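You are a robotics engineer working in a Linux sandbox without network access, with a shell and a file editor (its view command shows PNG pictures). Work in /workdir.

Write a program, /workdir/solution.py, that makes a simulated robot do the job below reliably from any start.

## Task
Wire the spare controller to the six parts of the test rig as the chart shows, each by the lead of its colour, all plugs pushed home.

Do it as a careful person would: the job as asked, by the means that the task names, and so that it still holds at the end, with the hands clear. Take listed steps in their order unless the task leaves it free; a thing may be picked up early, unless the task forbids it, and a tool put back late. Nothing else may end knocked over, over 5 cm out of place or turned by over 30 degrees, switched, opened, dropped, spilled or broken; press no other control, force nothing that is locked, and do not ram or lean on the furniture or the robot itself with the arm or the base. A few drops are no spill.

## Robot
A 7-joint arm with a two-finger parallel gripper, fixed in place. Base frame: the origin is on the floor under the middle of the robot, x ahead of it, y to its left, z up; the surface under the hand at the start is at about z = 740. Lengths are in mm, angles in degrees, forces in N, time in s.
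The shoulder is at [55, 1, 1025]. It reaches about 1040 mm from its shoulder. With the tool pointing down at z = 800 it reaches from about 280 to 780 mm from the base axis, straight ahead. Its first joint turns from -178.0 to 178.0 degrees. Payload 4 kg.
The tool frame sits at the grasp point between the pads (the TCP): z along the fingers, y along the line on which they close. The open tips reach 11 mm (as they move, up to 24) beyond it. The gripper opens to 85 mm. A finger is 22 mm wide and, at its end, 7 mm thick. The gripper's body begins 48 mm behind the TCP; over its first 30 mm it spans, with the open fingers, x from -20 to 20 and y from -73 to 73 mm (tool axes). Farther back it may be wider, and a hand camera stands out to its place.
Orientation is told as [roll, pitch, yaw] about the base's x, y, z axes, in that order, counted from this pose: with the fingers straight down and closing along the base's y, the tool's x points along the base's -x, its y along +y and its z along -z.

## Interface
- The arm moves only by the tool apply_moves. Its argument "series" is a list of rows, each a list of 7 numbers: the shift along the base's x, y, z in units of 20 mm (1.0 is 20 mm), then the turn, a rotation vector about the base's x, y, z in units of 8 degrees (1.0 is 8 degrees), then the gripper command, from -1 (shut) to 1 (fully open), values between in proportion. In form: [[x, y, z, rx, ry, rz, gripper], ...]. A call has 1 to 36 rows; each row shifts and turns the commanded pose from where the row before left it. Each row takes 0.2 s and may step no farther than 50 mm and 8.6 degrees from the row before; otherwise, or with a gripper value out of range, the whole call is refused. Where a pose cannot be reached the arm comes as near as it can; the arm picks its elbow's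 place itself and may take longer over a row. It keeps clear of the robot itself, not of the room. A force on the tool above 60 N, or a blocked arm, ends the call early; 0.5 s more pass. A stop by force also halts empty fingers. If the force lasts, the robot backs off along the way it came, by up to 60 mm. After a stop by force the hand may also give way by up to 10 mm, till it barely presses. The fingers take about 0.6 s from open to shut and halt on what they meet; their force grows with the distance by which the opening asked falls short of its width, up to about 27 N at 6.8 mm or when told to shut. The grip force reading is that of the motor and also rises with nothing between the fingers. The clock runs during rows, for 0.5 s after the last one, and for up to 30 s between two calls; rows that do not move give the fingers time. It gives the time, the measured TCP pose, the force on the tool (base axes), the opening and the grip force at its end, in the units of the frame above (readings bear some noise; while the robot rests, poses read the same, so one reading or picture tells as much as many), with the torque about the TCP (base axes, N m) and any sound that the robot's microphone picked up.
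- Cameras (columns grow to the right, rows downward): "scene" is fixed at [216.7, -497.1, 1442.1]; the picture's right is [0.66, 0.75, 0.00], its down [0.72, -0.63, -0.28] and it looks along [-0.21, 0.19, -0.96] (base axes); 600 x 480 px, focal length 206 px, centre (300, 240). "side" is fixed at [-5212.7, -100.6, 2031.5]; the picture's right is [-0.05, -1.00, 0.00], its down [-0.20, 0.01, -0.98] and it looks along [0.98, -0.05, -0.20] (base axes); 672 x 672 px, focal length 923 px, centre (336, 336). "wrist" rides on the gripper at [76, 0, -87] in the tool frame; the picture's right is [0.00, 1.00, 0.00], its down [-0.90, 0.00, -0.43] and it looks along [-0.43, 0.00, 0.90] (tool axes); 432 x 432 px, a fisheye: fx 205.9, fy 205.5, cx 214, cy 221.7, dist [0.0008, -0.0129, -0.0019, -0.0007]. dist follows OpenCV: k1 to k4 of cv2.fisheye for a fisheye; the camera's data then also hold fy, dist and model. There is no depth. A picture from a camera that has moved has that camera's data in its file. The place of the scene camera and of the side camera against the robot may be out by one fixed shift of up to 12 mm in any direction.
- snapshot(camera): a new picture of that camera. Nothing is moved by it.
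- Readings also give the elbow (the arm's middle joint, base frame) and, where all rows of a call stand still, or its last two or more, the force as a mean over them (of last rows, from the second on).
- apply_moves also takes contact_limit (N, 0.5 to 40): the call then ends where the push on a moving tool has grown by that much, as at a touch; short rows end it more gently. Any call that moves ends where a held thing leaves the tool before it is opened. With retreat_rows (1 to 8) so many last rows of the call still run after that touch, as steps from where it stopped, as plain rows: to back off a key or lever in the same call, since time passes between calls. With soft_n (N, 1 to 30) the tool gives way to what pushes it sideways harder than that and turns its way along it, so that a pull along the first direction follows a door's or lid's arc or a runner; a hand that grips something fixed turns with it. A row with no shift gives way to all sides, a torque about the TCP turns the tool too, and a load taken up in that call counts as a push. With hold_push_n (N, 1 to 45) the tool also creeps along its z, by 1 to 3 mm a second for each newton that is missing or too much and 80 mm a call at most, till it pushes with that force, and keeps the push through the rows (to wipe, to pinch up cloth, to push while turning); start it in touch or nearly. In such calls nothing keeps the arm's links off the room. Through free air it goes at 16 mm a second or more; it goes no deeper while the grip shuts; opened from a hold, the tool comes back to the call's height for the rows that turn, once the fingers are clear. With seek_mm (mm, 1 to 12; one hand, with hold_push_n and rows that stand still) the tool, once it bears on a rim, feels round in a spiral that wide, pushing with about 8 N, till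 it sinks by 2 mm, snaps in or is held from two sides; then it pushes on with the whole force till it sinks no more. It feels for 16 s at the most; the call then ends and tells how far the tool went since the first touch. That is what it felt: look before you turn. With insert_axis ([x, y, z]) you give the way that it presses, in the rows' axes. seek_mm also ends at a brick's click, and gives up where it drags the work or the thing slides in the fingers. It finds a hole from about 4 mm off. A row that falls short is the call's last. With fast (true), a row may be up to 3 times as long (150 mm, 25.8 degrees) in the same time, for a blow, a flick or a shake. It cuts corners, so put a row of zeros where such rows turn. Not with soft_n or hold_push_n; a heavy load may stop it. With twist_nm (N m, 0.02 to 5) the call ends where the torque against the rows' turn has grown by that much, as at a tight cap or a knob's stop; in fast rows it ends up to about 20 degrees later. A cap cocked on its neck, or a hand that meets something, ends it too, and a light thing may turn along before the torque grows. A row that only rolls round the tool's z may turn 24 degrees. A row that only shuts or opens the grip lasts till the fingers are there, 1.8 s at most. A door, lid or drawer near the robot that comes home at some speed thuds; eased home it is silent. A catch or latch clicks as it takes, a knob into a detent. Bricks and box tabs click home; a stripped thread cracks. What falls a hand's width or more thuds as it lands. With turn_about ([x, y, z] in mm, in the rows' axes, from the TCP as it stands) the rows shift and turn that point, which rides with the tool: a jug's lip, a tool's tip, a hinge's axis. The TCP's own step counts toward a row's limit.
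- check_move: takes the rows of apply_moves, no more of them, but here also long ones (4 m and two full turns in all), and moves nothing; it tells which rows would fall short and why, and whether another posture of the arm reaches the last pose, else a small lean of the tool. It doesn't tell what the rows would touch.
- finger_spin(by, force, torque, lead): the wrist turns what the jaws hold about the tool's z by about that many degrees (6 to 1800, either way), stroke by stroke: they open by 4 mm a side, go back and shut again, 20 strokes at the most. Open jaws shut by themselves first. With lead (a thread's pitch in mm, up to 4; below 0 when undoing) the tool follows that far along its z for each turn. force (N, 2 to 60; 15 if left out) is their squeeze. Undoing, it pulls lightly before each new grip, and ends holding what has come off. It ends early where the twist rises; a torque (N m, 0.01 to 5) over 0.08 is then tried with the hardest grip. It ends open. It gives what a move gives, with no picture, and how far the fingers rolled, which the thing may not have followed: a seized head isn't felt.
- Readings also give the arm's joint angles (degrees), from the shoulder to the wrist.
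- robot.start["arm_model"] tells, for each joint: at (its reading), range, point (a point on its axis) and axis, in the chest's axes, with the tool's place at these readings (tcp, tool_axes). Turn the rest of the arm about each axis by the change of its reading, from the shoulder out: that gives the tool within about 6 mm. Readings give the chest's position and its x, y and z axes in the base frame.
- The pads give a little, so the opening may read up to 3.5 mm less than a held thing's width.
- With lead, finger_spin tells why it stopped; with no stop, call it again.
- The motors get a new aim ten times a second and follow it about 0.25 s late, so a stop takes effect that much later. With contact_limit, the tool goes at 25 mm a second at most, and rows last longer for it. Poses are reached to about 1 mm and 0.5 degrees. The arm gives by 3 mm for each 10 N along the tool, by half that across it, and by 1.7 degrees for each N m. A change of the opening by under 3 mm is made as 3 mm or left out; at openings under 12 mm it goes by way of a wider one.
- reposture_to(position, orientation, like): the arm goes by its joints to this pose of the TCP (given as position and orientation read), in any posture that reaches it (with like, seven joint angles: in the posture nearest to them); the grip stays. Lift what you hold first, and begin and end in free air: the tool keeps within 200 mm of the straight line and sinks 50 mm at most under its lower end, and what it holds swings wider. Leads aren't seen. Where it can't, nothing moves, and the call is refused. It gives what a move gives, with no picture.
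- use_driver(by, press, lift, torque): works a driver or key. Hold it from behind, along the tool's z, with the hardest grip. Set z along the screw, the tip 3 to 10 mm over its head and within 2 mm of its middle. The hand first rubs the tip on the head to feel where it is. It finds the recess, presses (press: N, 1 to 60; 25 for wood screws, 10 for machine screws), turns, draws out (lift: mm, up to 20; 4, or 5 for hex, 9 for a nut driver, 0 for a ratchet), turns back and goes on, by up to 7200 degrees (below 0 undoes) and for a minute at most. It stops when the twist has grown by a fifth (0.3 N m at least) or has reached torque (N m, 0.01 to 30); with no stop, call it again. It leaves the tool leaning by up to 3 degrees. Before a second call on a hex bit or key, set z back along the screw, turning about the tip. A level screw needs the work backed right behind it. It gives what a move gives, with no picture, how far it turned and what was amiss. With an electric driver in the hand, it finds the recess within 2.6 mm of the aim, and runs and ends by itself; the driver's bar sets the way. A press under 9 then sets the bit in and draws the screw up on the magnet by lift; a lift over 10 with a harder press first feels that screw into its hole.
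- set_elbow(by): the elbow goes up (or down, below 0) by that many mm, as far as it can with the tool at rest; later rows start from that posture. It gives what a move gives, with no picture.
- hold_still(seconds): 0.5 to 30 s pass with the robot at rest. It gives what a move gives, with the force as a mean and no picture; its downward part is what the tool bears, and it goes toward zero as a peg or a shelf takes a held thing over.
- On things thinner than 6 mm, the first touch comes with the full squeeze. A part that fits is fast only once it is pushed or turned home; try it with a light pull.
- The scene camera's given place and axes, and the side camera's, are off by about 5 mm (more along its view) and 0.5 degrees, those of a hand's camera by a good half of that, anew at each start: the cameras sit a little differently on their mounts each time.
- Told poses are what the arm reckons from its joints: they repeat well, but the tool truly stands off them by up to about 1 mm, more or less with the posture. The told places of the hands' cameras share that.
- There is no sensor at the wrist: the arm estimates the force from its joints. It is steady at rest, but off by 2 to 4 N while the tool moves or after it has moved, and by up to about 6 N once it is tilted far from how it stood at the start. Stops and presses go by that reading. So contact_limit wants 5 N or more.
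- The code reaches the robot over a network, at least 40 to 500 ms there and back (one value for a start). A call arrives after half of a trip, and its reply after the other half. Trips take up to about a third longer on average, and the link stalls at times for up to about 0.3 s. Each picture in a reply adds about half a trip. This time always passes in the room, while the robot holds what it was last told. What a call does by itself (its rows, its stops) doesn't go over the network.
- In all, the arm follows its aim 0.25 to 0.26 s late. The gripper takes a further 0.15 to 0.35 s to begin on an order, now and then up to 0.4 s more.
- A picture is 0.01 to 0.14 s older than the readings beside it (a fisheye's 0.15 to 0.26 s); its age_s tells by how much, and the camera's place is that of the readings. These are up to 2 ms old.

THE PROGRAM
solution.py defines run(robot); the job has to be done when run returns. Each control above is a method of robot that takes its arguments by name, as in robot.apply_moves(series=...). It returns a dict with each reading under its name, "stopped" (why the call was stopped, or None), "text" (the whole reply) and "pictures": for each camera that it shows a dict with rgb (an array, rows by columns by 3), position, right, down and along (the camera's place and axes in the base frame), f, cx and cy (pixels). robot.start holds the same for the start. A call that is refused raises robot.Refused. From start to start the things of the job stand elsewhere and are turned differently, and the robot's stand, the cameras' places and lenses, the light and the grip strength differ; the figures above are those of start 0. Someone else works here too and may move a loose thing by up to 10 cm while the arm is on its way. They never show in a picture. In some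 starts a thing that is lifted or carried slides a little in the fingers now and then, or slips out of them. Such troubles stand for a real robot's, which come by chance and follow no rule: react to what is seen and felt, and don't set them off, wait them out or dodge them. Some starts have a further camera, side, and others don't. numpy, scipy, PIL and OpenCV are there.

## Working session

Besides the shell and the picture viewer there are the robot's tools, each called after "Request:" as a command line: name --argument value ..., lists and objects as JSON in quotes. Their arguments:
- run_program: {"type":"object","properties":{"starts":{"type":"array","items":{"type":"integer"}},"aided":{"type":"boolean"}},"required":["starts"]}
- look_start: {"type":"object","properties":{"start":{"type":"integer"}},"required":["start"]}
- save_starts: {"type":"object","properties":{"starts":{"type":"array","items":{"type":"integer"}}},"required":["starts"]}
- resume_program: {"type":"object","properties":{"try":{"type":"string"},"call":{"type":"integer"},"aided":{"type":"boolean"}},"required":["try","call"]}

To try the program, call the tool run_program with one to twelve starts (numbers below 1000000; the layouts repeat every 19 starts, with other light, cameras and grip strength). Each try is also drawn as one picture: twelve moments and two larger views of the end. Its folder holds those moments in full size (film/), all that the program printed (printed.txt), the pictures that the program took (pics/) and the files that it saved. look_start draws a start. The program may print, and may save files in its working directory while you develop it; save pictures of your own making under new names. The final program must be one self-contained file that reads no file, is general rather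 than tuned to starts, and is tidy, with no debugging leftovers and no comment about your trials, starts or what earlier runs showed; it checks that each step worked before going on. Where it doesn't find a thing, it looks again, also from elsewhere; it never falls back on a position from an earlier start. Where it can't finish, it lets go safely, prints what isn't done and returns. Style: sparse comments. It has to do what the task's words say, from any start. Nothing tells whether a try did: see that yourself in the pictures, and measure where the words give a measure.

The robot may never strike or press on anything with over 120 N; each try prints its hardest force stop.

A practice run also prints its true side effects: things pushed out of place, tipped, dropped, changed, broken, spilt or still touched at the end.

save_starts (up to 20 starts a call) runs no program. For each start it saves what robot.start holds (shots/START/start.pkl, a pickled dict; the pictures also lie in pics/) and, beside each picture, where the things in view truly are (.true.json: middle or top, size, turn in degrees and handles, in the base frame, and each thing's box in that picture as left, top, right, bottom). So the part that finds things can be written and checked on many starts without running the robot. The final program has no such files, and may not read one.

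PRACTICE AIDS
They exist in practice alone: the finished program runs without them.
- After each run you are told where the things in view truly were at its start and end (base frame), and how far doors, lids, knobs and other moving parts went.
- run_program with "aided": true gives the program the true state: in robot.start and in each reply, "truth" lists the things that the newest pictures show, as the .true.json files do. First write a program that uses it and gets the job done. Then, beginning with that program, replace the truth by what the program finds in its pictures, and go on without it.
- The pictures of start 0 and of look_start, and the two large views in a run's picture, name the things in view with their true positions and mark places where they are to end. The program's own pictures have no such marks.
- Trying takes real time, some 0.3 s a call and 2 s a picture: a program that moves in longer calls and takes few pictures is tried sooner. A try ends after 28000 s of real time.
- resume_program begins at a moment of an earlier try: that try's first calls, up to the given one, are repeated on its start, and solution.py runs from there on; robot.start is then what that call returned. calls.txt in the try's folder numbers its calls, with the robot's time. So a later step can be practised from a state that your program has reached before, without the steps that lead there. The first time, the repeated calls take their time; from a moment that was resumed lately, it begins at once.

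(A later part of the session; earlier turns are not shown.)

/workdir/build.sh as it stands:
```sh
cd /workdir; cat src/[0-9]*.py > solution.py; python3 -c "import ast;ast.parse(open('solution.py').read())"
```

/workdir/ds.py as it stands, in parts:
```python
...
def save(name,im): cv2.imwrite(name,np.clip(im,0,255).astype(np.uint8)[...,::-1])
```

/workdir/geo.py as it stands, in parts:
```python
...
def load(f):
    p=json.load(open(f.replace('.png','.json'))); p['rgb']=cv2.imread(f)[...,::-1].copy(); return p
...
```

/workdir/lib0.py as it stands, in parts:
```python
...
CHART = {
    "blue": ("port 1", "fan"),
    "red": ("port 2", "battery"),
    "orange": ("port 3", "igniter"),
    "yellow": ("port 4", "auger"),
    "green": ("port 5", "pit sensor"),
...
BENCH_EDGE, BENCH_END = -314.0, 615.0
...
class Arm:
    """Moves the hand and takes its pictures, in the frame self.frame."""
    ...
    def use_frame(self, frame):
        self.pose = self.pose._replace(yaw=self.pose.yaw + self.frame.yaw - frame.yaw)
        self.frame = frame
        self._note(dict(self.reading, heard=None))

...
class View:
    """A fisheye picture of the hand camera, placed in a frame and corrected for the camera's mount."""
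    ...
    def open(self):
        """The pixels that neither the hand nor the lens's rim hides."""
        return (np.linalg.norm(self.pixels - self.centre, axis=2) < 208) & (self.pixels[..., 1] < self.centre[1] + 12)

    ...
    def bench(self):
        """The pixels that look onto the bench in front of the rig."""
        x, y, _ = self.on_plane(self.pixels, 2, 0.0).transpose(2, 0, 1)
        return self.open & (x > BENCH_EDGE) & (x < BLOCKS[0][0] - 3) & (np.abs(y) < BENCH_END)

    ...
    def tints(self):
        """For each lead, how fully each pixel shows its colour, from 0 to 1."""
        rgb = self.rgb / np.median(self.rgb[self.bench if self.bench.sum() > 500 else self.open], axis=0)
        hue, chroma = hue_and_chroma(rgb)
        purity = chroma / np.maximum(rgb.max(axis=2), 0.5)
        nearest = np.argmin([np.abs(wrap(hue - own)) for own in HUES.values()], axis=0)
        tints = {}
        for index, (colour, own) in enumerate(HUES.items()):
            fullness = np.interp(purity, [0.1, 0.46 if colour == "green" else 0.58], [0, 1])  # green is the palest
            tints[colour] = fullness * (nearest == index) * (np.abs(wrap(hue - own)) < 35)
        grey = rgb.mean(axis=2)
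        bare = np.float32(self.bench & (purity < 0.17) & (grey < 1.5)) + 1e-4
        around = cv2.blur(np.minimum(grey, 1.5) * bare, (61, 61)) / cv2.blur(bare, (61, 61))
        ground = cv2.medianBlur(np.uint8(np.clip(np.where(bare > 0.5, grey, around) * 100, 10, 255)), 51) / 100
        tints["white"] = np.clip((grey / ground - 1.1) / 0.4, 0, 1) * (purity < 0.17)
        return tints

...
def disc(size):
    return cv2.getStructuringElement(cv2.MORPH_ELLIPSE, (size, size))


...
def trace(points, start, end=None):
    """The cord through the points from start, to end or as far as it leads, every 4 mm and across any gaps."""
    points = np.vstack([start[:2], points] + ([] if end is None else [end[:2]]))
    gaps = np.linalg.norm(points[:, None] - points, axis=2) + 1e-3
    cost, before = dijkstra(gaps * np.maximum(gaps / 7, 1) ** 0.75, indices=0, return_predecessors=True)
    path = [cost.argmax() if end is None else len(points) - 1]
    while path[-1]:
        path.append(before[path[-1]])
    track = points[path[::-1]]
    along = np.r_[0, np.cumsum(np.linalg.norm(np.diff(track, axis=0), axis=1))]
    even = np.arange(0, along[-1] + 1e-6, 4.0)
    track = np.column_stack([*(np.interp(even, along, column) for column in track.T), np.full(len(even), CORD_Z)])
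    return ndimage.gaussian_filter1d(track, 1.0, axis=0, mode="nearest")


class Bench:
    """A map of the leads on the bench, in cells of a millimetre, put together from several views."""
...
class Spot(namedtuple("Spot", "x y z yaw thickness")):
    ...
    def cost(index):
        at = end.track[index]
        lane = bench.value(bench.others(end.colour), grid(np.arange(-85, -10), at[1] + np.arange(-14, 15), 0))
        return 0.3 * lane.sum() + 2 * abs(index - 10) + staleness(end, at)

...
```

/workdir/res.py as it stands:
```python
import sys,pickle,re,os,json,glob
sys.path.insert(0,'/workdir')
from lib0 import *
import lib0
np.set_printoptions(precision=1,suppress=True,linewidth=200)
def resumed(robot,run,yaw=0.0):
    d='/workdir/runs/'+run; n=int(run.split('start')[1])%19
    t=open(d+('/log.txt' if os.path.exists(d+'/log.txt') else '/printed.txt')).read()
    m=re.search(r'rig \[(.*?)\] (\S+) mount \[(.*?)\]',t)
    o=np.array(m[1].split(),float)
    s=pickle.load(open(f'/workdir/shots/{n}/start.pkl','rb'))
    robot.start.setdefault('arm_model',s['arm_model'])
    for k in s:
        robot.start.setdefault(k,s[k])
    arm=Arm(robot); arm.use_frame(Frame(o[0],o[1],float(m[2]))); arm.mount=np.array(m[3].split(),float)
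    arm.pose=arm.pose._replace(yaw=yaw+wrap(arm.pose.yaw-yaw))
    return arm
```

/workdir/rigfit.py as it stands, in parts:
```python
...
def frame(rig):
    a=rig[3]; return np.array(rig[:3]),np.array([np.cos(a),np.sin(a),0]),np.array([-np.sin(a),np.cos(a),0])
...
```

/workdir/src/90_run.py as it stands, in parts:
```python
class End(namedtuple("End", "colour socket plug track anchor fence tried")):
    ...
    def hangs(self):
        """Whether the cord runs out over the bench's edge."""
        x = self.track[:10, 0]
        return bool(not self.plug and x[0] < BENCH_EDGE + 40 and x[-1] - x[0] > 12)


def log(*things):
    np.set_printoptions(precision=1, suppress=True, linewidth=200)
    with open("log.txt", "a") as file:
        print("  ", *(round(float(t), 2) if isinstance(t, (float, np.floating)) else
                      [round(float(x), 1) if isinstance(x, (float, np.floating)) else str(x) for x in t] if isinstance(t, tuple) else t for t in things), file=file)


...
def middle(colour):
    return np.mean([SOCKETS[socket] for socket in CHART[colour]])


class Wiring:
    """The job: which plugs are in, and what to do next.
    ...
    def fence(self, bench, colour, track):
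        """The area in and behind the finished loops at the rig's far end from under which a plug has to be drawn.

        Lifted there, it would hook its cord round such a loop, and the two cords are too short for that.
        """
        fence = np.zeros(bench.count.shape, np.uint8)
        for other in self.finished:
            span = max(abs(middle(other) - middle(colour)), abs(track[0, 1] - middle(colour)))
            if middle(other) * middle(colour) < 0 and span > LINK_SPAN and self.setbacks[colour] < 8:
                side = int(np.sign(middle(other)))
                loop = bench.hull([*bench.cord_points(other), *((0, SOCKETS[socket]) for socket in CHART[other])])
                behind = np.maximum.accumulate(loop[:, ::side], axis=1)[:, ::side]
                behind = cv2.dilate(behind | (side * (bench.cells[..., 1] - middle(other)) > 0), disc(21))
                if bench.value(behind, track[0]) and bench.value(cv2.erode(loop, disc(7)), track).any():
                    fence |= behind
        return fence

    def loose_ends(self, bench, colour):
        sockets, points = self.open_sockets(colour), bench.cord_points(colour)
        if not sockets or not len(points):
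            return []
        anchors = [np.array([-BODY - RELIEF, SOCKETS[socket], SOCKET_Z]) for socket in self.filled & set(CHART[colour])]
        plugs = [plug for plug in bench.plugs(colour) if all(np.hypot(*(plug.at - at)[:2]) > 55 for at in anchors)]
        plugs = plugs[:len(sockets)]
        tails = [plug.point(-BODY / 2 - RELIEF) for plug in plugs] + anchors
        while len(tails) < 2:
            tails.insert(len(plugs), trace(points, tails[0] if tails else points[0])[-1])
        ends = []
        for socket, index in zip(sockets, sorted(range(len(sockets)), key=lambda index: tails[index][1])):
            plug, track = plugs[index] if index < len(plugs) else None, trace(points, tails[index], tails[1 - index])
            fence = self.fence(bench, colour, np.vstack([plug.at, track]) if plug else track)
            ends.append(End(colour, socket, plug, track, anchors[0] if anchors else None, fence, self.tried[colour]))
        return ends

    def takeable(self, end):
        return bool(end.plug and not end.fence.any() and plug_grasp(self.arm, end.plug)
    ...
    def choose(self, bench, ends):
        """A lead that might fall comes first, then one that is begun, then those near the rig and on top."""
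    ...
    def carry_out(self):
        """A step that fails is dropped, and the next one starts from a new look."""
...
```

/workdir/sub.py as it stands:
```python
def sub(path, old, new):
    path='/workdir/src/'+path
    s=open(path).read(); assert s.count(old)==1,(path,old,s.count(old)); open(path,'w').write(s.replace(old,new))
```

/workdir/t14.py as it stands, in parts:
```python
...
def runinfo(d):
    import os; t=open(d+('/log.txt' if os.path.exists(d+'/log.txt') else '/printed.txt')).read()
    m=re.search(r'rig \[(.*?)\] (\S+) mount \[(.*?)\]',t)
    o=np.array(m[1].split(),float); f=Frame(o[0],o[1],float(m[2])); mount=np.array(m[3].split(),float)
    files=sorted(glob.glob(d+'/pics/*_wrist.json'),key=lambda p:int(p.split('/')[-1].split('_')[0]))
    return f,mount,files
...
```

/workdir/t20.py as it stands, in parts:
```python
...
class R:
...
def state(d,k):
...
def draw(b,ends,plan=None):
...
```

View /workdir/v/a.png

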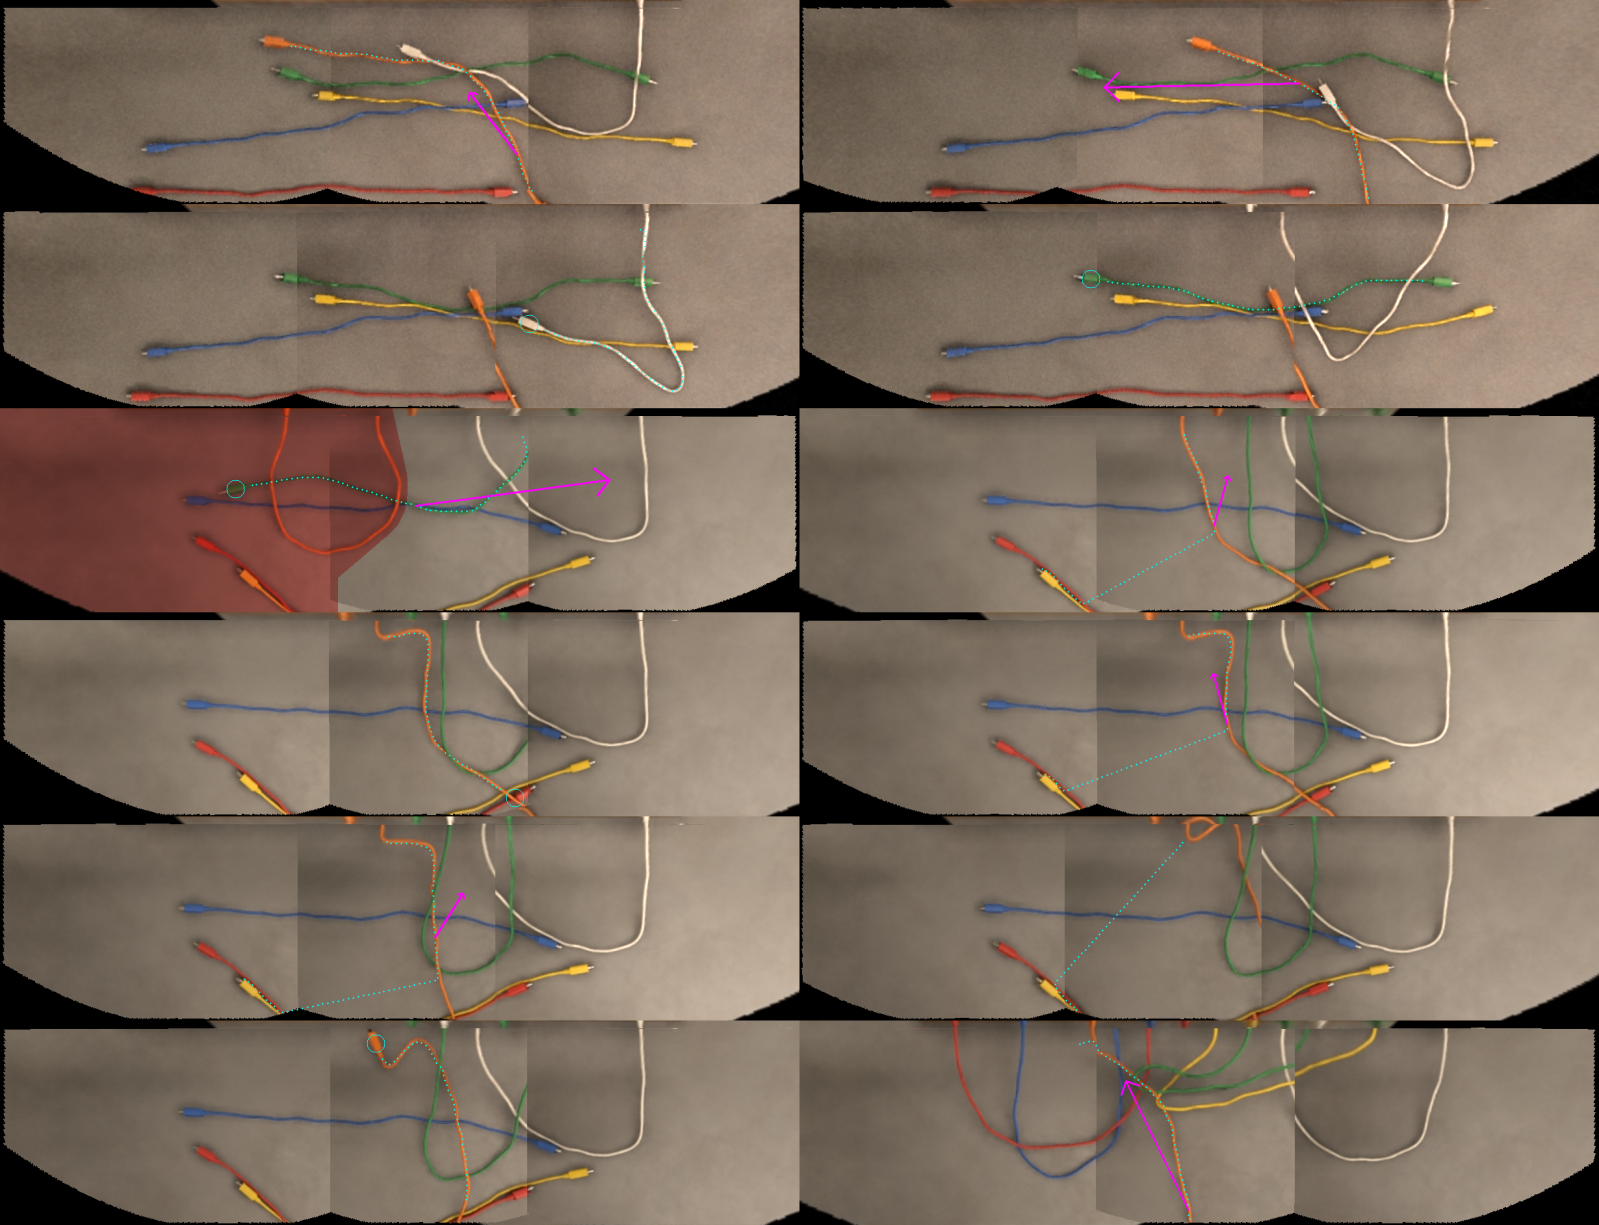

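```bash
cd /workdir; python3 - <<'EOF'
from sub import sub
sub('20_view.py','''        grey = rgb.mean(axis=2)
''','''        red, yellow = (cv2.dilate(np.uint8(tints[colour] > 0.5), disc(7)) for colour in ("red", "yellow"))
        tints["orange"] *= 1 - red * yellow  # where these two touch, they blur into orange
        grey = rgb.mean(axis=2)
''')
sub('40_leads.py','''    path = [cost.argmax() if end is None else len(points) - 1]
''','''    gain = np.zeros(len(points))
    for index in np.argsort(cost)[1:]:
        gap = gaps[index, before[index]]
        gain[index] = gain[before[index]] + (gap if gap < 15 else -0.4 * gap)
    path = [gain.argmax() if end is None else len(points) - 1]
''')
sub('90_run.py','''        """Whether the cord runs out over the bench's edge."""
        x = self.track[:10, 0]
        return bool(not self.plug and x[0] < BENCH_EDGE + 40 and x[-1] - x[0] > 12)
''','''        """Whether the cord runs out to the bench's edge, or over it."""
        x = self.track[:10, 0]
        return bool(x[0] < BENCH_EDGE + 45 and x[-1] - x[0] > 16)
''')
sub('90_run.py','''        return ends

    def takeable''','''        return [end._replace(plug=None) if end.hangs else end for end in ends]

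    def takeable''')
EOF
sh build.sh; cp solution.py lib0.py; python3 t20.py 030_start109:12 030_start109:14 030_start109:16 030_start109:19 030_start101:26 030_start101:15 030_start101:17 030_start101:18 030_start101:21 030_start101:22 030_start101:23 030_start101:39 | cut -c1-100
```

```text
030_start109:12 orange port 3 False False True 125
    drag plan 77 [-238. -181.    2. -161.    4.] Pose(at=array([-239., -177.,   26.]), yaw=np.float6
2.4
030_start109:14 orange port 3 False False True 92
    drag plan 336 [-129. -155.    2. -117.    4.] Pose(at=array([-129., -155.,   25.]), yaw=np.float
1.6
030_start109:16 white port 6 True False False 127
1.8
030_start109:19 green port 5 True False False 128
1.8
030_start101:26 orange port 3 False False True 95
    drag plan 219 [-274. -108.    2.  165.    4.] Pose(at=array([-273., -104.,   26.]), yaw=np.float
1.1
030_start101:15 orange igniter False False True 80
    drag plan 348 [-218.  -56.    2. -123.    4.] Pose(at=array([-218.,  -56.,   25.]), yaw=np.float
1.5
030_start101:17 orange igniter False False True 101
    drag plan 395 [-126.  -42.    2.  177.    4.] Pose(at=array([-126.,  -42.,   25.]), yaw=np.float
2.1
030_start101:18 orange igniter False False True 90
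    drag plan 379 [-180.  -48.    2. -166.    4.] Pose(at=array([-180.,  -48.,   25.]), yaw=np.float
2.1
030_start101:21 orange igniter False False True 85
    drag plan 174 [-286.  -76.    2. -165.    4.] Pose(at=array([-287.,  -73.,   26.]), yaw=np.float
1.4
030_start101:22 orange igniter False False False 62
    drag plan 259 [-139.  -86.    2. -163.    4.] Pose(at=array([-139.,  -86.,   25.]), yaw=np.float
1.4
030_start101:23 orange port 3 False False True 95
    drag plan 174 [-264. -104.    2.  173.    4.] Pose(at=array([-264., -100.,   26.]), yaw=np.float
1.2
030_start101:39 orange port 3 False False True 91
    drag plan 186 [-292.   16.    2. -174.    4.] Pose(at=array([-292.,   16.,   25.]), yaw=np.float
0.3
```

View /workdir/v/a.png

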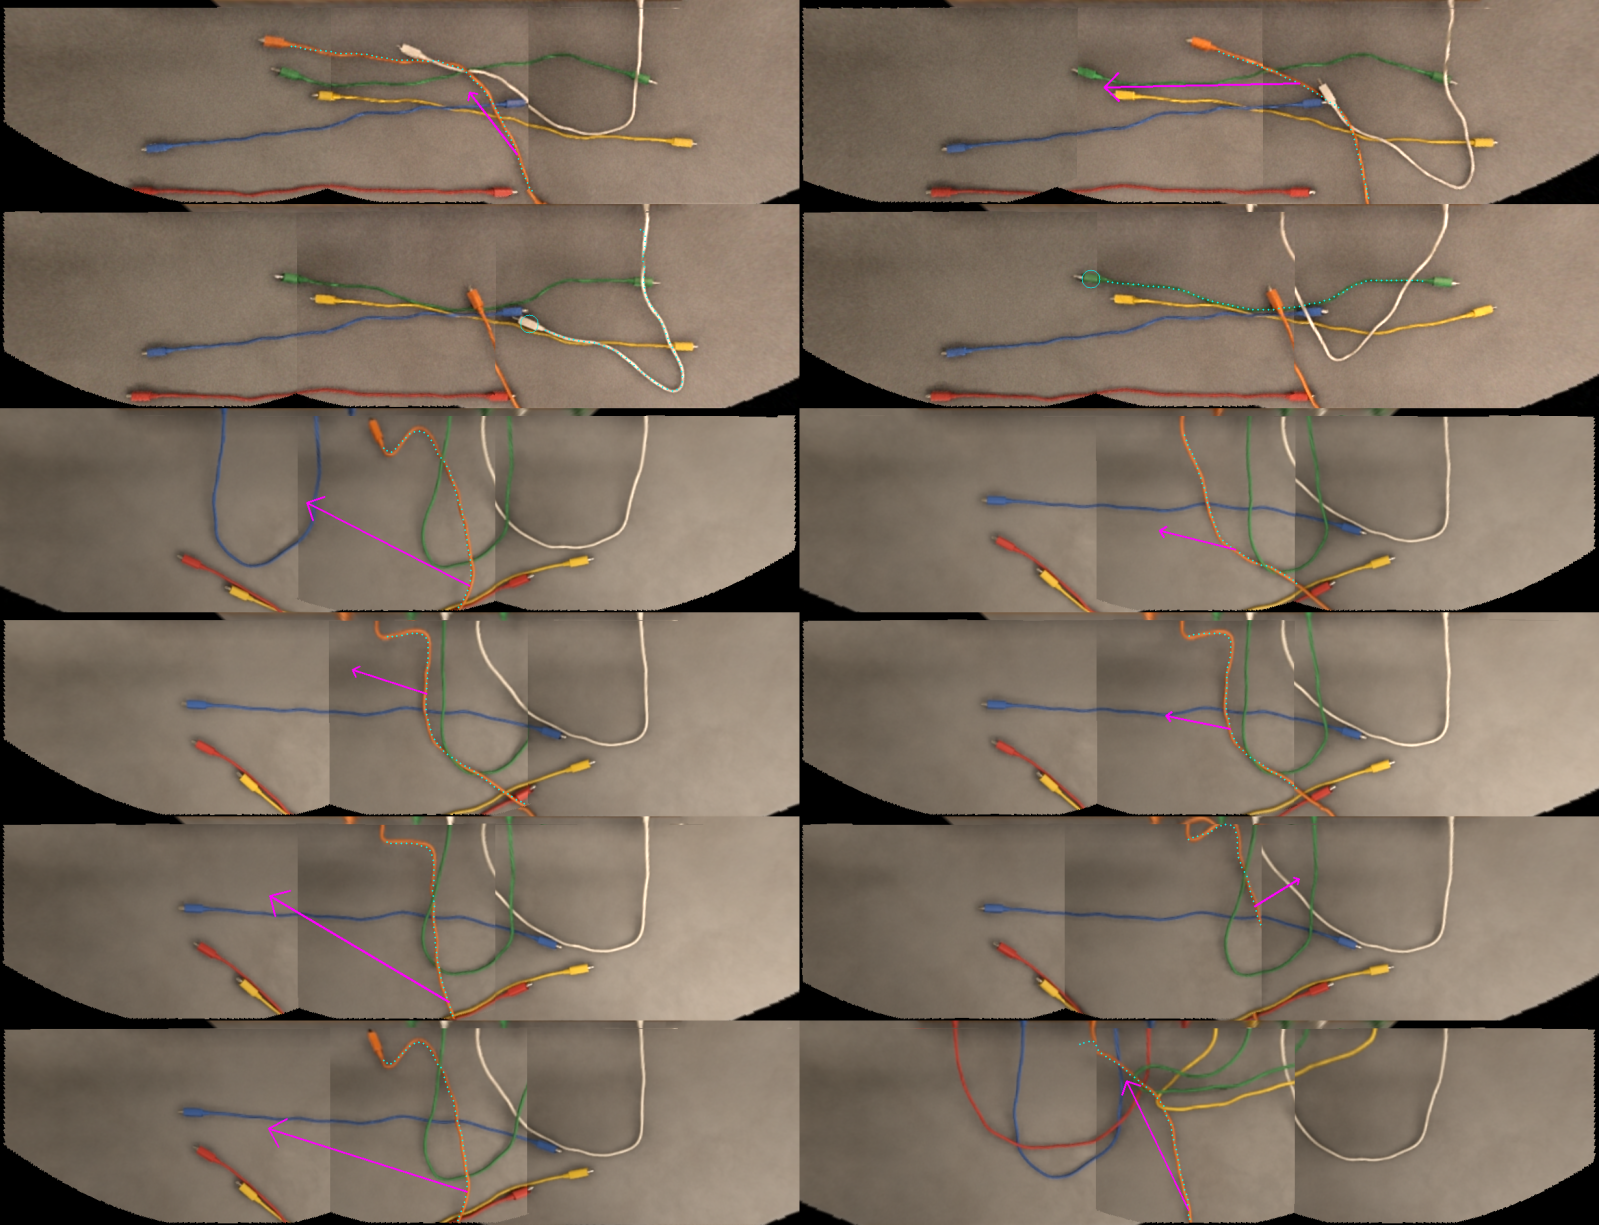

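```bash
cd /workdir; cat > t33.py <<'EOF'
from t20 import *
np.set_printoptions(precision=0,suppress=True,linewidth=200)
ims=[]
for k in (15,16,17,18,19,20):
    arm,job,b=state('runs/030_start109',k)
    E=job.loose_ends(b,'orange')
    for e in E: print(k,e.socket,e.plug and e.plug.at,e.plug and round(e.plug.yaw),e.hangs,len(e.track),e.track[0],e.track[min(9,len(e.track)-1)])
    im=draw(b,E[:1]); m=np.dstack([b.masks['orange']*255.]*3)[::-1,::-1]
    ims.append(np.vstack([im[:,650:950],m[:,650:950]]))
save('v/a.png',np.hstack(ims))
EOF
python3 t33.py
```

```text
15 port 3 None None True 92 [-305. -258.    2.] [-272. -252.    2.]
15 igniter [-69.  -2.   6.] 73 False 92 [-77. -27.   2.] [-91. -58.   2.]
16 port 3 [-293. -169.    6.] -160 False 27 [-268. -160.    2.] [-236. -148.    2.]
16 igniter [-147. -115.    6.] 25 False 27 [-171. -127.    2.] [-202. -139.    2.]
17 port 3 None None True 39 [-306. -182.    2.] [-276. -167.    2.]
17 igniter [-146. -114.    6.] 17 False 39 [-171. -122.    2.] [-202. -136.    2.]
18 port 3 None None True 35 [-292. -180.    2.] [-261. -167.    2.]
18 igniter [-147. -115.    6.] 25 False 35 [-171. -126.    2.] [-202. -137.    2.]
19 port 3 [-292. -168.    6.] -162 False 27 [-267. -160.    2.] [-235. -147.    2.]
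19 igniter [-147. -115.    6.] 26 False 27 [-171. -127.    2.] [-202. -139.    2.]
20 port 3 None None True 22 [-271. -151.    2.] [-237. -148.    2.]
20 igniter [-168. -129.    6.] 23 False 22 [-192. -139.    2.] [-225. -148.    2.]
```

View /workdir/v/a.png

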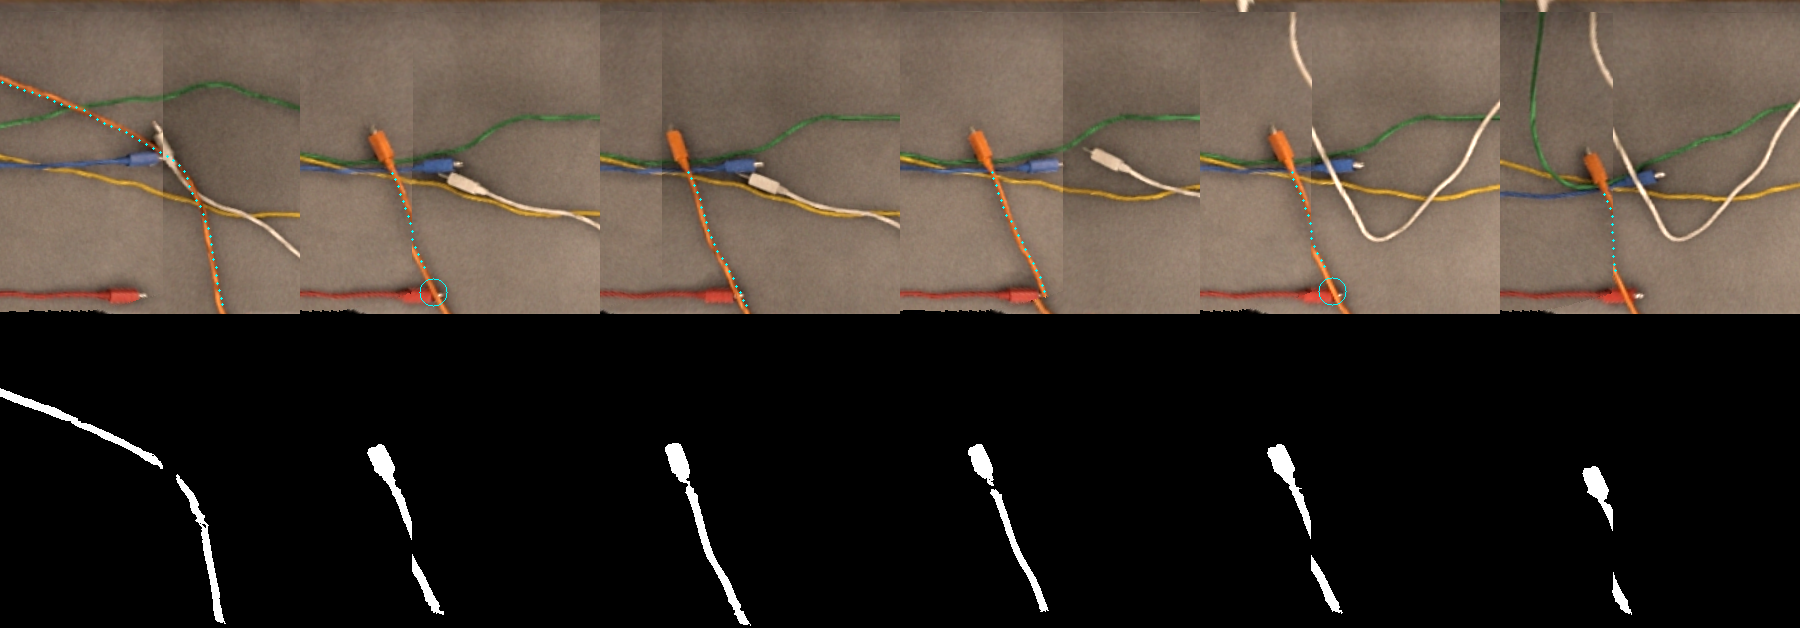

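```bash
cd /workdir; python3 - <<'EOF'
from sub import sub
sub('90_run.py','BENCH_EDGE + 45','BENCH_EDGE + 55')
EOF
sh build.sh; cp solution.py lib0.py; cat > t34.py <<'EOF'
"""replay the choices of logged runs"""
from t20 import *
np.set_printoptions(precision=0,suppress=True,linewidth=200)
for d in sys.argv[1:]:
    t=open(d+'/log.txt').read(); f,mount,files=runinfo(d)
    J=[json.load(open(p)) for p in files]; Z=[j['position'][2] for j in J]
    last=[i for i in range(5,len(J)) if abs(Z[i]-1020)<6 and (i+1==len(J) or abs(Z[i+1]-1020)>=6)]
    A=re.split(r'\nT ',t)[1:]
    if len([s for s in A if ' check ' not in s.split('\n')[0]])!=len(last): print(d,'skipped'); continue
    arm=Arm(R(int(d.split('start')[1])%19)); arm.use_frame(f); arm.mount=mount; arm.width=22
    job=Wiring(arm); k=-1
    for s in A:
        h=s.split('\n')[0]
        if ' check ' in h:
            if 'shut to 0' in s: job.filled.discard(h.split(' check ')[1])
            continue
        k+=1; i=last[k]
        b=Bench([View(pic(files[j][:-5]+'.png'),f,mount) for j in range(i-2,i+1) if abs(Z[j]-1020)<6])
        ends=[e for c in CHART for e in job.loose_ends(b,c)]
        e=job.choose(b,ends)
        m=re.match(r"(\S+) (\w+) ([a-z 0-9]+?) (None|\['\w+', '\[(.*?)\]'.*?\]) (True|False) (fenced)? hidden (.*)",h)
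        hid=str([x.colour for x in ends if not x.plug])
        if (e.colour,e.socket,str(job.takeable(e)))!=(m[2],m[3],m[6]) or any(x.hangs for x in ends) or hid!=m[8]:
            print(d[5:],k,'was',m[2],m[3],m[6],m[8],'now',e.colour,e.socket,job.takeable(e),e.fence.any(),hid,[(x.colour,x.track[0,:2]) for x in ends if x.hangs],dict(+job.setbacks),flush=True)
        c=m[2]; job.setbacks[c]+=1
        if m[6]=='True':
            at=np.array(m[5].split(),float)
            if 'TROUBLE Blocked' in s or ('carry failed' in s and job.setbacks[c]%3==0): job.blocked[c].append(at)
            elif 'TROUBLE' not in s: job.filled.add(m[3]); job.setbacks[c]=0
        else: job.blocked[c].clear()
EOF
(OMP_NUM_THREADS=1 OPENBLAS_NUM_THREADS=1 python3 t34.py runs/030_* > o1.txt 2>&1 &); OMP_NUM_THREADS=1 OPENBLAS_NUM_THREADS=1 timeout 560 python3 t34.py runs/027_* > o2.txt 2>&1; sleep 5; cat o1.txt o2.txt | cut -c1-230
```

```text
030_start100 9 was orange port 3 True [] now orange igniter True False [] [] {}
030_start101 10 was green port 5 True [] now green pit sensor True False [] [] {}
030_start101 12 was green port 5 True [] now green port 5 False True [] [] {}
030_start101 14 was green port 5 True [] now green port 5 False True [] [] {'green': 2}
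030_start101 15 was orange igniter True [] now orange igniter False False ['orange'] [('orange', array([-270., -150.]))] {}
030_start101 16 was orange igniter False ['orange'] now orange igniter False False ['orange'] [('orange', array([-269., -149.]))] {'orange': 1}
030_start101 17 was orange igniter True [] now orange igniter False False ['orange'] [('orange', array([-295., -192.]))] {'orange': 2}
030_start101 18 was orange igniter False ['orange'] now orange igniter False False ['orange'] [('orange', array([-271., -150.]))] {'orange': 3}
030_start101 19 was orange igniter True [] now orange igniter False False ['orange'] [('orange', array([-275., -103.]))] {'orange': 4}
030_start101 20 was orange igniter False [] now orange igniter False False ['orange'] [('orange', array([-278., -111.]))] {'orange': 5}
030_start101 21 was orange igniter False ['orange'] now orange igniter False False ['orange'] [('orange', array([-307.,  -82.]))] {'orange': 6}
030_start101 22 was orange igniter False [] now orange igniter False False ['orange'] [] {'orange': 7}
030_start101 23 was blue fan True [] now orange igniter True False ['orange'] [('orange', array([-308.,  -90.]))] {'orange': 8}
030_start101 24 was blue port 1 False [] now orange igniter True False ['orange'] [('orange', array([-306.,  -91.]))] {'orange': 8}
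030_start101 26 was orange port 3 True [] now orange igniter True False ['orange'] [('orange', array([-307.,  -91.]))] {'orange': 8}
030_start101 27 was red battery True ['orange'] now orange igniter True False ['orange'] [] {'orange': 9}
030_start101 28 was red port 2 True ['orange'] now orange igniter True False ['orange'] [('orange', array([-308.,  -87.]))] {'orange': 9}
030_start101 30 was red port 2 True ['orange'] now orange igniter True False ['orange'] [('orange', array([-308.,  -86.]))] {'orange': 9, 'red': 2}
030_start101 31 was yellow port 4 True ['orange'] now orange igniter True False ['orange'] [('orange', array([-307.,  -87.]))] {'orange': 9}
030_start101 32 was yellow auger False ['orange'] now orange igniter True False ['orange'] [('orange', array([-305.,  -89.]))] {'orange': 9}
030_start101 33 was yellow auger True ['orange'] now orange igniter True False ['orange'] [('orange', array([-293.,  -93.]))] {'orange': 9, 'yellow': 1}
030_start101 34 was yellow auger False ['orange'] now orange igniter True False ['orange'] [('orange', array([-308.,  -88.]))] {'orange': 9, 'yellow': 2}
030_start101 35 was yellow auger True ['orange'] now orange igniter True False ['orange'] [('orange', array([-309.,  -76.]))] {'orange': 9, 'yellow': 3}
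030_start101 36 was yellow auger False ['orange'] now orange igniter True False ['orange'] [('orange', array([-297.,  -81.]))] {'orange': 9, 'yellow': 4}
030_start101 37 was yellow auger True ['orange'] now orange igniter True False ['orange'] [('orange', array([-307.,  -77.]))] {'orange': 9, 'yellow': 5}
030_start101 38 was orange igniter True ['orange'] now orange igniter True False ['orange'] [('orange', array([-306.,  -83.]))] {'orange': 9}
030_start101 39 was orange port 3 False ['orange'] now orange port 3 False False ['orange'] [('orange', array([-306.,   14.]))] {}
030_start101 40 was orange port 3 False ['orange'] now orange port 3 False False ['orange'] [('orange', array([-306.,  -40.]))] {'orange': 1}
030_start102 5 was green port 5 False [] now green pit sensor False False [] [] {'green': 1}
030_start102 7 was green port 5 False [] now green pit sensor False False [] [] {'green': 3}
030_start102 17 was white port 6 False [] now white port 6 True False [] [] {'white': 1}
030_start104 17 was yellow port 4 False [] now red port 2 False False ['red'] [('red', array([-300., -248.]))] {'yellow': 3}
030_start104 18 was yellow port 4 True ['yellow'] now red port 2 False False ['red', 'yellow'] [('red', array([-300., -251.]))] {'yellow': 4}
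030_start104 21 was yellow port 4 False [] now yellow auger False False [] [] {'yellow': 5}
030_start104 22 was yellow port 4 True ['yellow'] now yellow port 4 True False ['yellow'] [('yellow', array([-275., -432.]))] {'yellow': 6}
030_start106 4 was green port 5 True [] now green pit sensor True False [] [] {}
030_start107 14 was white meat probe True [] now green pit sensor True False [] [] {'green': 6}
030_start107 16 was white port 6 True ['green'] now white port 6 True False [] [] {'green': 6, 'white': 1}
runs/030_start109 skipped
030_start110 3 was orange port 3 True [] now orange igniter True False [] [] {'orange': 1}
030_start110 10 was white port 6 False [] now white port 6 True False [] [] {}
030_start110 11 was white port 6 False [] now white port 6 True False [] [] {'white': 1}
030_start128 2 was orange port 3 False [] now green port 5 True False [] [] {'orange': 2}
030_start128 6 was green port 5 True [] now green pit sensor True False [] [] {}
030_start90 8 was green port 5 True ['white'] now green pit sensor True False ['white'] [] {}
027_start76 6 was orange port 3 True [] now orange igniter True False [] [] {}
027_start78 6 was orange igniter True [] now green port 5 True False [] [] {'orange': 1}
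027_start78 9 was green port 5 True [] now green pit sensor True False [] [] {}
027_start78 10 was green pit sensor True [] now green pit sensor False False ['green'] [] {}
027_start78 11 was green pit sensor False [] now green pit sensor False False ['green'] [] {'green': 1}
027_start79 7 was white meat probe True [] now white port 6 True False [] [] {}
027_start79 8 was white port 6 False [] now white port 6 True False [] [] {}
027_start79 9 was white port 6 False [] now white port 6 True False [] [] {'white': 1}
027_start79 10 was white port 6 False [] now white port 6 True False [] [] {'white': 2}
027_start83 6 was green port 5 True [] now green pit sensor True False [] [] {}
027_start85 9 was green port 5 True [] now green pit sensor True False [] [] {}
027_start87 4 was green port 5 True [] now green pit sensor True False [] [] {}
027_start87 15 was yellow port 4 True [] now yellow port 4 False True [] [] {}
027_start88 15 was yellow port 4 True [] now yellow auger True False [] [] {}
027_start89 5 was blue port 1 True [] now blue fan True False [] [] {}
027_start89 10 was white meat probe True [] now green pit sensor True False [] [] {'green': 1}
027_start89 11 was white port 6 False [] now white port 6 True False [] [] {'green': 1}
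027_start91 4 was green port 5 True [] now green pit sensor True False [] [] {}
```

```bash
cd /workdir; python3 - <<'EOF'
from sub import sub
sub('90_run.py','''            span = max(abs(middle(other) - middle(colour)), abs(track[0, 1] - middle(colour)))
''','''            span = max(abs(middle(other) - middle(colour)), stretch)
''')
sub('90_run.py','''        fence = np.zeros(bench.count.shape, np.uint8)
''','''        fence = np.zeros(bench.count.shape, np.uint8)
        stretch = abs(track[0, 1] - middle(colour)) if self.filled & set(CHART[colour]) else 0.0
''')
EOF
sh build.sh; cp solution.py lib0.py; python3 sm.py runs/027_start78 | sed -n '10,14p' | cut -c1-250;  python3 sm.py runs/030_start104 | sed -n '16,28p' | cut -c1-250; python3 t20.py 027_start78:10 027_start78:11 030_start104:16 030_start104:17 030_start104:18 030_start104:19 030_start104:22 030_start104:23| cut -c1-100
```

```text
#8 406.2 orange port 3 [orange [-63.8 -60.8 6 ] -81.7 0.0] True | close [-63.7 -59.8 7 ] -82.2 1.5] 0.0 | way False 0 | pinch 12.5 | hole port 3 0.0 [ 0.3 0.7 -0 ] | push [-1.3 -1 -0.6] True
#9 452.1 green port 5 [green [-251.7 263.9 6 ] -168.1 0.0] True | close [-251.8 263 6.6] -168.6 1.0] 0.03 | way False 0 | pinch 12.5 | hole port 5 0.0 [ 0.6 0.4 -0 ] | push [-1.4 -0.7 -1.2] True
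#10 505.2 green pit sensor [green [-82.7 -55 6 ] -113.0 0.0] True | close [-82.1 -55.1 5.6] -114.2 0.6] 0.09 | way False 568 | way True 760 | TROUBLE Blocked(there is no room for the fingers) None []
#11 539.6 green pit sensor [green [-82.4 -54.6 6 ] -112.6 0.0] False | drag 70 at(-82.4 -54.6 6 -112.6 12 ) roll0.0 to(-193.3 -8.5 29.3) yaw -112.6>-43.0 | pinch 13.3
#12 584.2 green pit sensor [green [-190 -42.9 6 ] -80.1 0.0] True | close [-190.3 -41.9 10.5] -80.3 -12.0] 0.01 | way False 352 | way True 176 | pinch 12.2 | hole pit sensor 0.0 [ 0.5 0.4 -0 ] | push [-0.1 -0.6 -0.4] True
#14 656.7 yellow port 4 [yellow [-266.8 209.5 6 ] 86.6 0.0] True | close [-267.2 209.3 6.6] 85.7 1.1] 0.01 | way False 928 | way True 696 | TROUBLE Blocked(there is no room for the fingers) None []
#15 681.8 yellow port 4 [yellow [-267 209.9 6 ] 87.8 0.0] False | drag 313 at(-267.7 97.1 2 101 4 ) roll0.0 to(-154.1 -15.6 29.3) yaw 101.0>134.6 | pinch 3.7
#16 719.2 yellow port 4 [yellow [-225.3 110.8 6 ] 126.4 0.0] True | close [-225.9 111.2 6.1] 124.3 -0.1] 0.01 | way False 1520 | way True 936 | TROUBLE Blocked(there is no room for the fingers) None []
#17 745.5 yellow port 4 [yellow [-224.9 112.4 6 ] 124.7 0.0] False | drag 132 at(-170.2 -68 2 75.1 4 ) roll0.0 to(-150.7 -145.6 29.3) yaw 75.1>75.1 | pinch 3.7
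#18 776.6 yellow port 4 [yellow [-182.7 50.9 6 ] 111.1 0.0] True hidden [yellow] | close [-183.6 50.3 6.3] 111.8 -0.4] 0.0 | way False 2328 | way True 760 | TROUBLE Blocked(there is no room for the fingers) None []
#19 805.4 red battery [red [-248.2 187.1 6 ] 122.7 0.0] True hidden [red] | close [-248.6 185.9 7.1] 123.5 -0.1] 0.0 | way False 696 | way True 80 | pinch 11.9 | hole battery 24.0 [-0.8 0.9 -0 ] | push [-5.9 0.5 -1.7] False | rock 0 [ 4 368.9 42.8] 9
#20 856.1 red port 2 [red [-249.2 -90.1 6 ] -103.3 0.0] True hidden [yellow] | close [-248.1 -91 6.1] -104.4 0.7] 0.0 | way False 552 | way True 72 | pinch 11.9 | hole port 2 0.0 [-0.3 0.7 -0 ] | push [-1.2 0 -2.9] False | rock 0 [12.7 66.3 40.1] 6.8
#21 909.9 yellow port 4 [yellow [-178.9 106.5 6 ] 147.4 0.0] False fenced | drag 221 at(-238.5 -202.2 2 63.1 4 ) roll0.0 to(-179.5 -306.6 29.3) yaw 63.1>75.2 | pinch 3.1
#22 946.7 yellow port 4 [yellow [-155.4 38.1 6 ] 80.2 0.0] True hidden [yellow] | close [-156 36.7 6.8] 80.2 2.1] 0.0 | way False 632 | way True 224 | pinch 11.9 | hole port 4 0.0 [-0.2 0.8 -0 ] | relax [-18.1 -21.5 68 ] [-5.6 -4.6 -1.5] | push [ 4 -
#23 991.4 yellow auger None False hidden [yellow] | drag 108 at(-245.2 -301.1 2 -113.6 4 ) roll-8.0 to(-172.5 -93.5 29.3) yaw -113.6>-113.6 | pinch 0.7 | TROUBLE Blocked(the fingers shut to 0.7 mm) None []
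#24 1020.1 yellow auger None False hidden [yellow] | drag 175 at(-226.9 -256.6 2 -112.9 4 ) roll-8.0 to(-201.7 -17.9 29.3) yaw -112.9>-102.6 | pinch 2.4
#25 1067.8 yellow auger [yellow [-244.5 -214.6 6 ] -49.1 0.0] True | close [-244 -215.3 6.5] -50.0 1.0] 0.01 | way False 0 | pinch 12.2 | hole auger 0.0 [ 0.9 0.6 -0 ] | push [-0.1 -0.5 -1.2] True
  checks pitse:5.12 port6:7.69 port5:7.52 port4:7.34 port3:7.46 port2:7.29 port1:4.31 ignit:2.88 fan:6.83 batte:1.08 meatp:7.73
027_start78:10 green pit sensor False False False 66
    drag plan 150 [-59. 140.   2. 123.   4.] Pose(at=array([-62., 138.,  26.]), yaw=np.float64(123.4
1.1
027_start78:11 green pit sensor False False False 63
    drag plan 113 [-66. 148.   2. 135.   4.] Pose(at=array([-66., 148.,  25.]), yaw=np.float64(134.9
1.2
030_start104:16 yellow port 4 True False False 127
0.6
030_start104:17 red port 2 False False True 126
    drag plan 520 [-155.  -84.    2. -126.    4.] Pose(at=array([-155.,  -84.,   25.]), yaw=np.float
0.7
030_start104:18 red port 2 False False True 127
    drag plan 83 [-271. -206.    2. -127.    4.] Pose(at=array([-268., -208.,   26.]), yaw=np.float6
0.9
030_start104:19 yellow port 4 True False False 127
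0.8
030_start104:22 yellow auger False False True 122
    drag plan 53 [-266. -421.    2. -134.    4.] Pose(at=array([-263., -423.,   26.]), yaw=np.float6
0.4
030_start104:23 yellow auger False False False 130
    drag plan 108 [-245. -301.    2. -114.    4.] Pose(at=array([-242., -303.,   26.]), yaw=np.float
1.0
```

View /workdir/v/a.png

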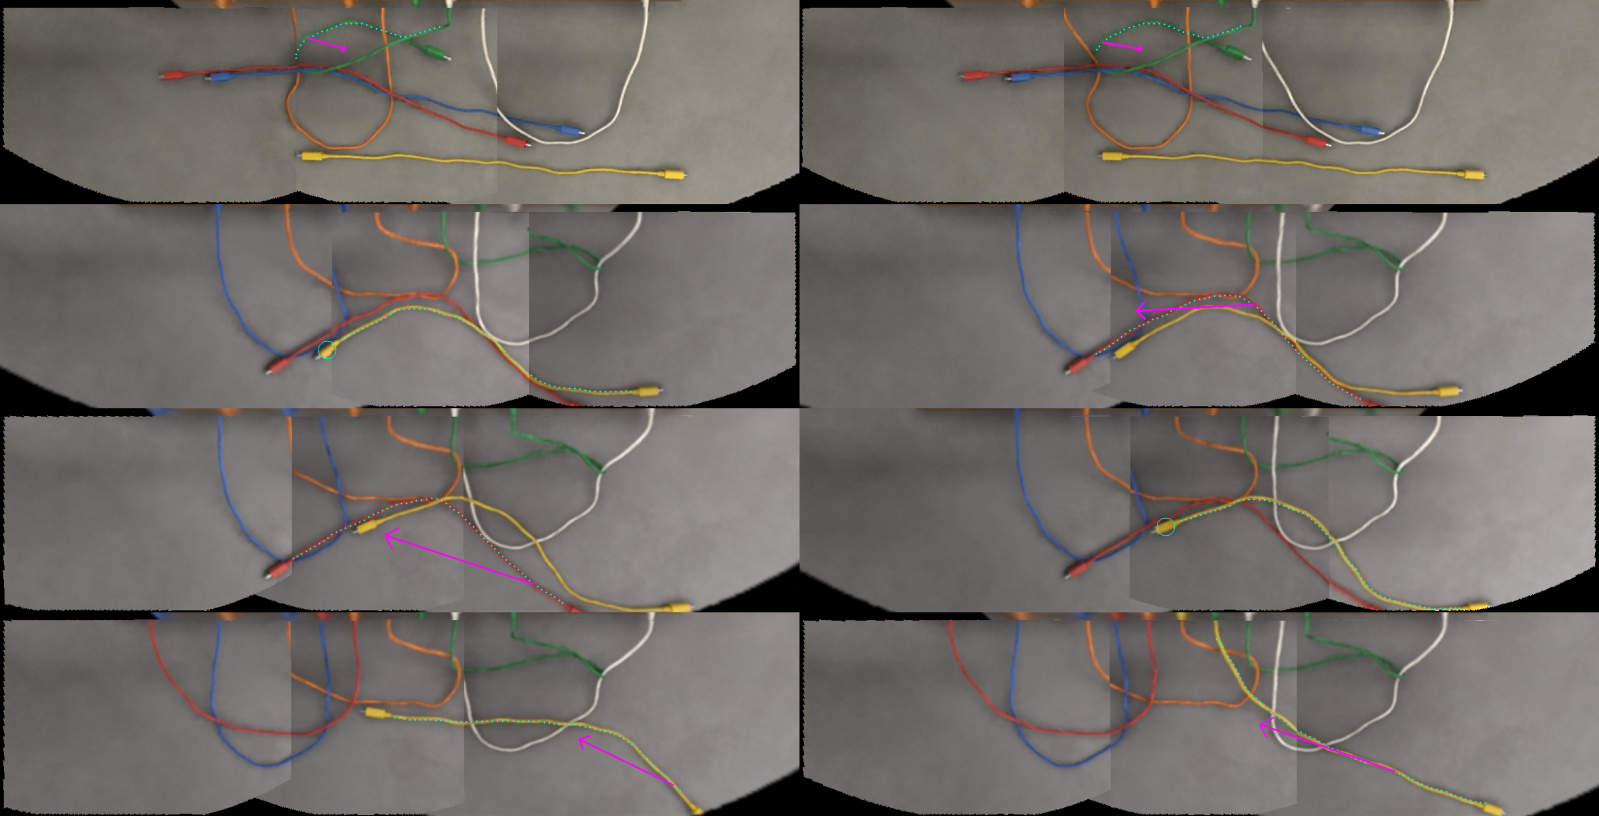

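```bash
cd /workdir; python3 - <<'EOF'
from sub import sub
sub('90_run.py','''        plugs = [plug for plug in bench.plugs(colour) if all(np.hypot(*(plug.at - at)[:2]) > 55 for at in anchors)]
        plugs = plugs[:len(sockets)]
''','''        plugs = [plug for plug in bench.plugs(colour)
                 if all(np.hypot(plug.at[0], plug.at[1] - y) > 55 for _, y, _ in anchors)][:len(sockets)]
''')
EOF
sh build.sh; cp solution.py lib0.py; cat > mkres.py <<'EOF'
"""mkres.py run k steps: writes solution.py that resumes at the end of survey k; prints the call"""
import sys,re
from collections import Counter
run,k,n=sys.argv[1],int(sys.argv[2]),int(sys.argv[3])
t=open(f'runs/{run}/log.txt').read()
filled=set(); i=-1; sb=Counter()
for s in re.split(r'\nT ',t)[1:]:
    h=s.split('\n')[0]
    if ' check ' in h:
        if 'shut to 0' in s: filled.discard(h.split(' check ')[1])
        continue
    i+=1
    if i==k: t0=float(h.split()[0]); break
    sb[h.split()[1]]+=1
    if 'hole' in s and 'TROUBLE' not in s: filled.add(re.search(r'hole (.*?) \d+\.',s)[1]); sb[h.split()[1]]=0
call=max(int(l.split()[0]) for l in open(f'runs/{run}/calls.txt') if l.split()[3]=='apply_moves' and float(l.split()[1])<=t0+0.05)
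print('call',call,filled,sb)
open('solution.py','w').write(f'''import sys
sys.path.insert(0,'/workdir')
from res import *
def run(robot):
    arm=resumed(robot,{run!r},0.0); arm.width=22
    log("rig",arm.frame.origin.round(1),round(arm.frame.yaw,2),"mount",arm.mount)
    lib0.MOST_STEPS={n}
    job=Wiring(arm); job.filled={filled!r} or set(); job.setbacks.update({dict(sb)!r})
    job.carry_out()
    print(sorted(job.filled),len(job.checked))
''')
EOF
python3 mkres.py 030_start109 12 130
```

```text
call 246 {'meat probe'} Counter({'orange': 5, 'green': 3, 'white': 2})
```

Request:
resume_program --try "030_start109" --call 246

```text
start 109: the program ran to its end; ended at 2056 s after 736 calls; force stops 0; side effects: none; picture: runs/031_start109/film.png
truly, at the start (base frame, mm): blue lead middle [339.0, 388.0, 743.0]; blue plug middle [303.0, 661.0, 746.0], turned 178.0 degrees; blue plug middle [370.0, 115.0, 746.0], turned -135.0 degrees; red lead middle [235.0, 409.0, 743.0]; red plug middle [235.0, 685.0, 746.0], turned 143.0 degrees; red plug middle [234.0, 133.0, 746.0], turned 150.0 degrees; orange lead middle [493.0, 424.0, 743.0]; orange plug middle [497.0, 700.0, 746.0], turned 58.0 degrees; orange plug middle [489.0, 149.0, 746.0], turned 102.0 degrees; yellow lead middle [349.0, 132.0, 743.0]; yellow plug middle [388.0, 405.0, 746.0], turned 175.0 degrees; yellow plug middle [310.0, -141.0, 746.0], turned 77.0 degrees; green lead middle [446.0, 301.0, 743.0]; green plug middle [476.0, 577.0, 746.0], turned -17.0 degrees; green plug middle [417.0, 25.0, 746.0], turned -175.0 degrees; white lead middle [400.0, 218.0, 743.0]
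truly, at the end (base frame, mm): blue lead middle [380.0, 503.0, 756.0]; blue plug middle [515.0, 567.0, 785.0], turned 52.0 degrees; blue plug middle [515.0, 400.0, 784.0], turned 167.0 degrees; red lead middle [393.0, 509.0, 761.0]; red plug middle [515.0, 657.0, 785.0], turned 91.0 degrees; red plug middle [516.0, 356.0, 785.0], turned 163.0 degrees; orange lead middle [400.0, 373.0, 763.0]; orange plug middle [515.0, 477.0, 785.0], turned 49.0 degrees; orange plug middle [515.0, 312.0, 784.0], turned -99.0 degrees; yellow lead middle [388.0, 120.0, 758.0]; yellow plug middle [516.0, 268.0, 785.0], turned 35.0 degrees; yellow plug middle [516.0, 13.0, 784.0], turned 165.0 degrees; green lead middle [424.0, 99.0, 758.0]; green plug middle [518.0, 224.0, 784.0], turned 17.0 degrees; green plug middle [518.0, 103.0, 785.0], turned -144.0 degrees; white lead middle [392.0, 81.0, 759.0]
Planning anew: the plug is not to be seen there.
Planning anew: there is no room for the fingers.
Planning anew: the hand met something.
['auger', 'battery', 'fan', 'igniter', 'meat probe', 'pit sensor', 'port 1', 'port 2', 'port 3', 'port 4', 'port 5', 'port 6'] 12
```

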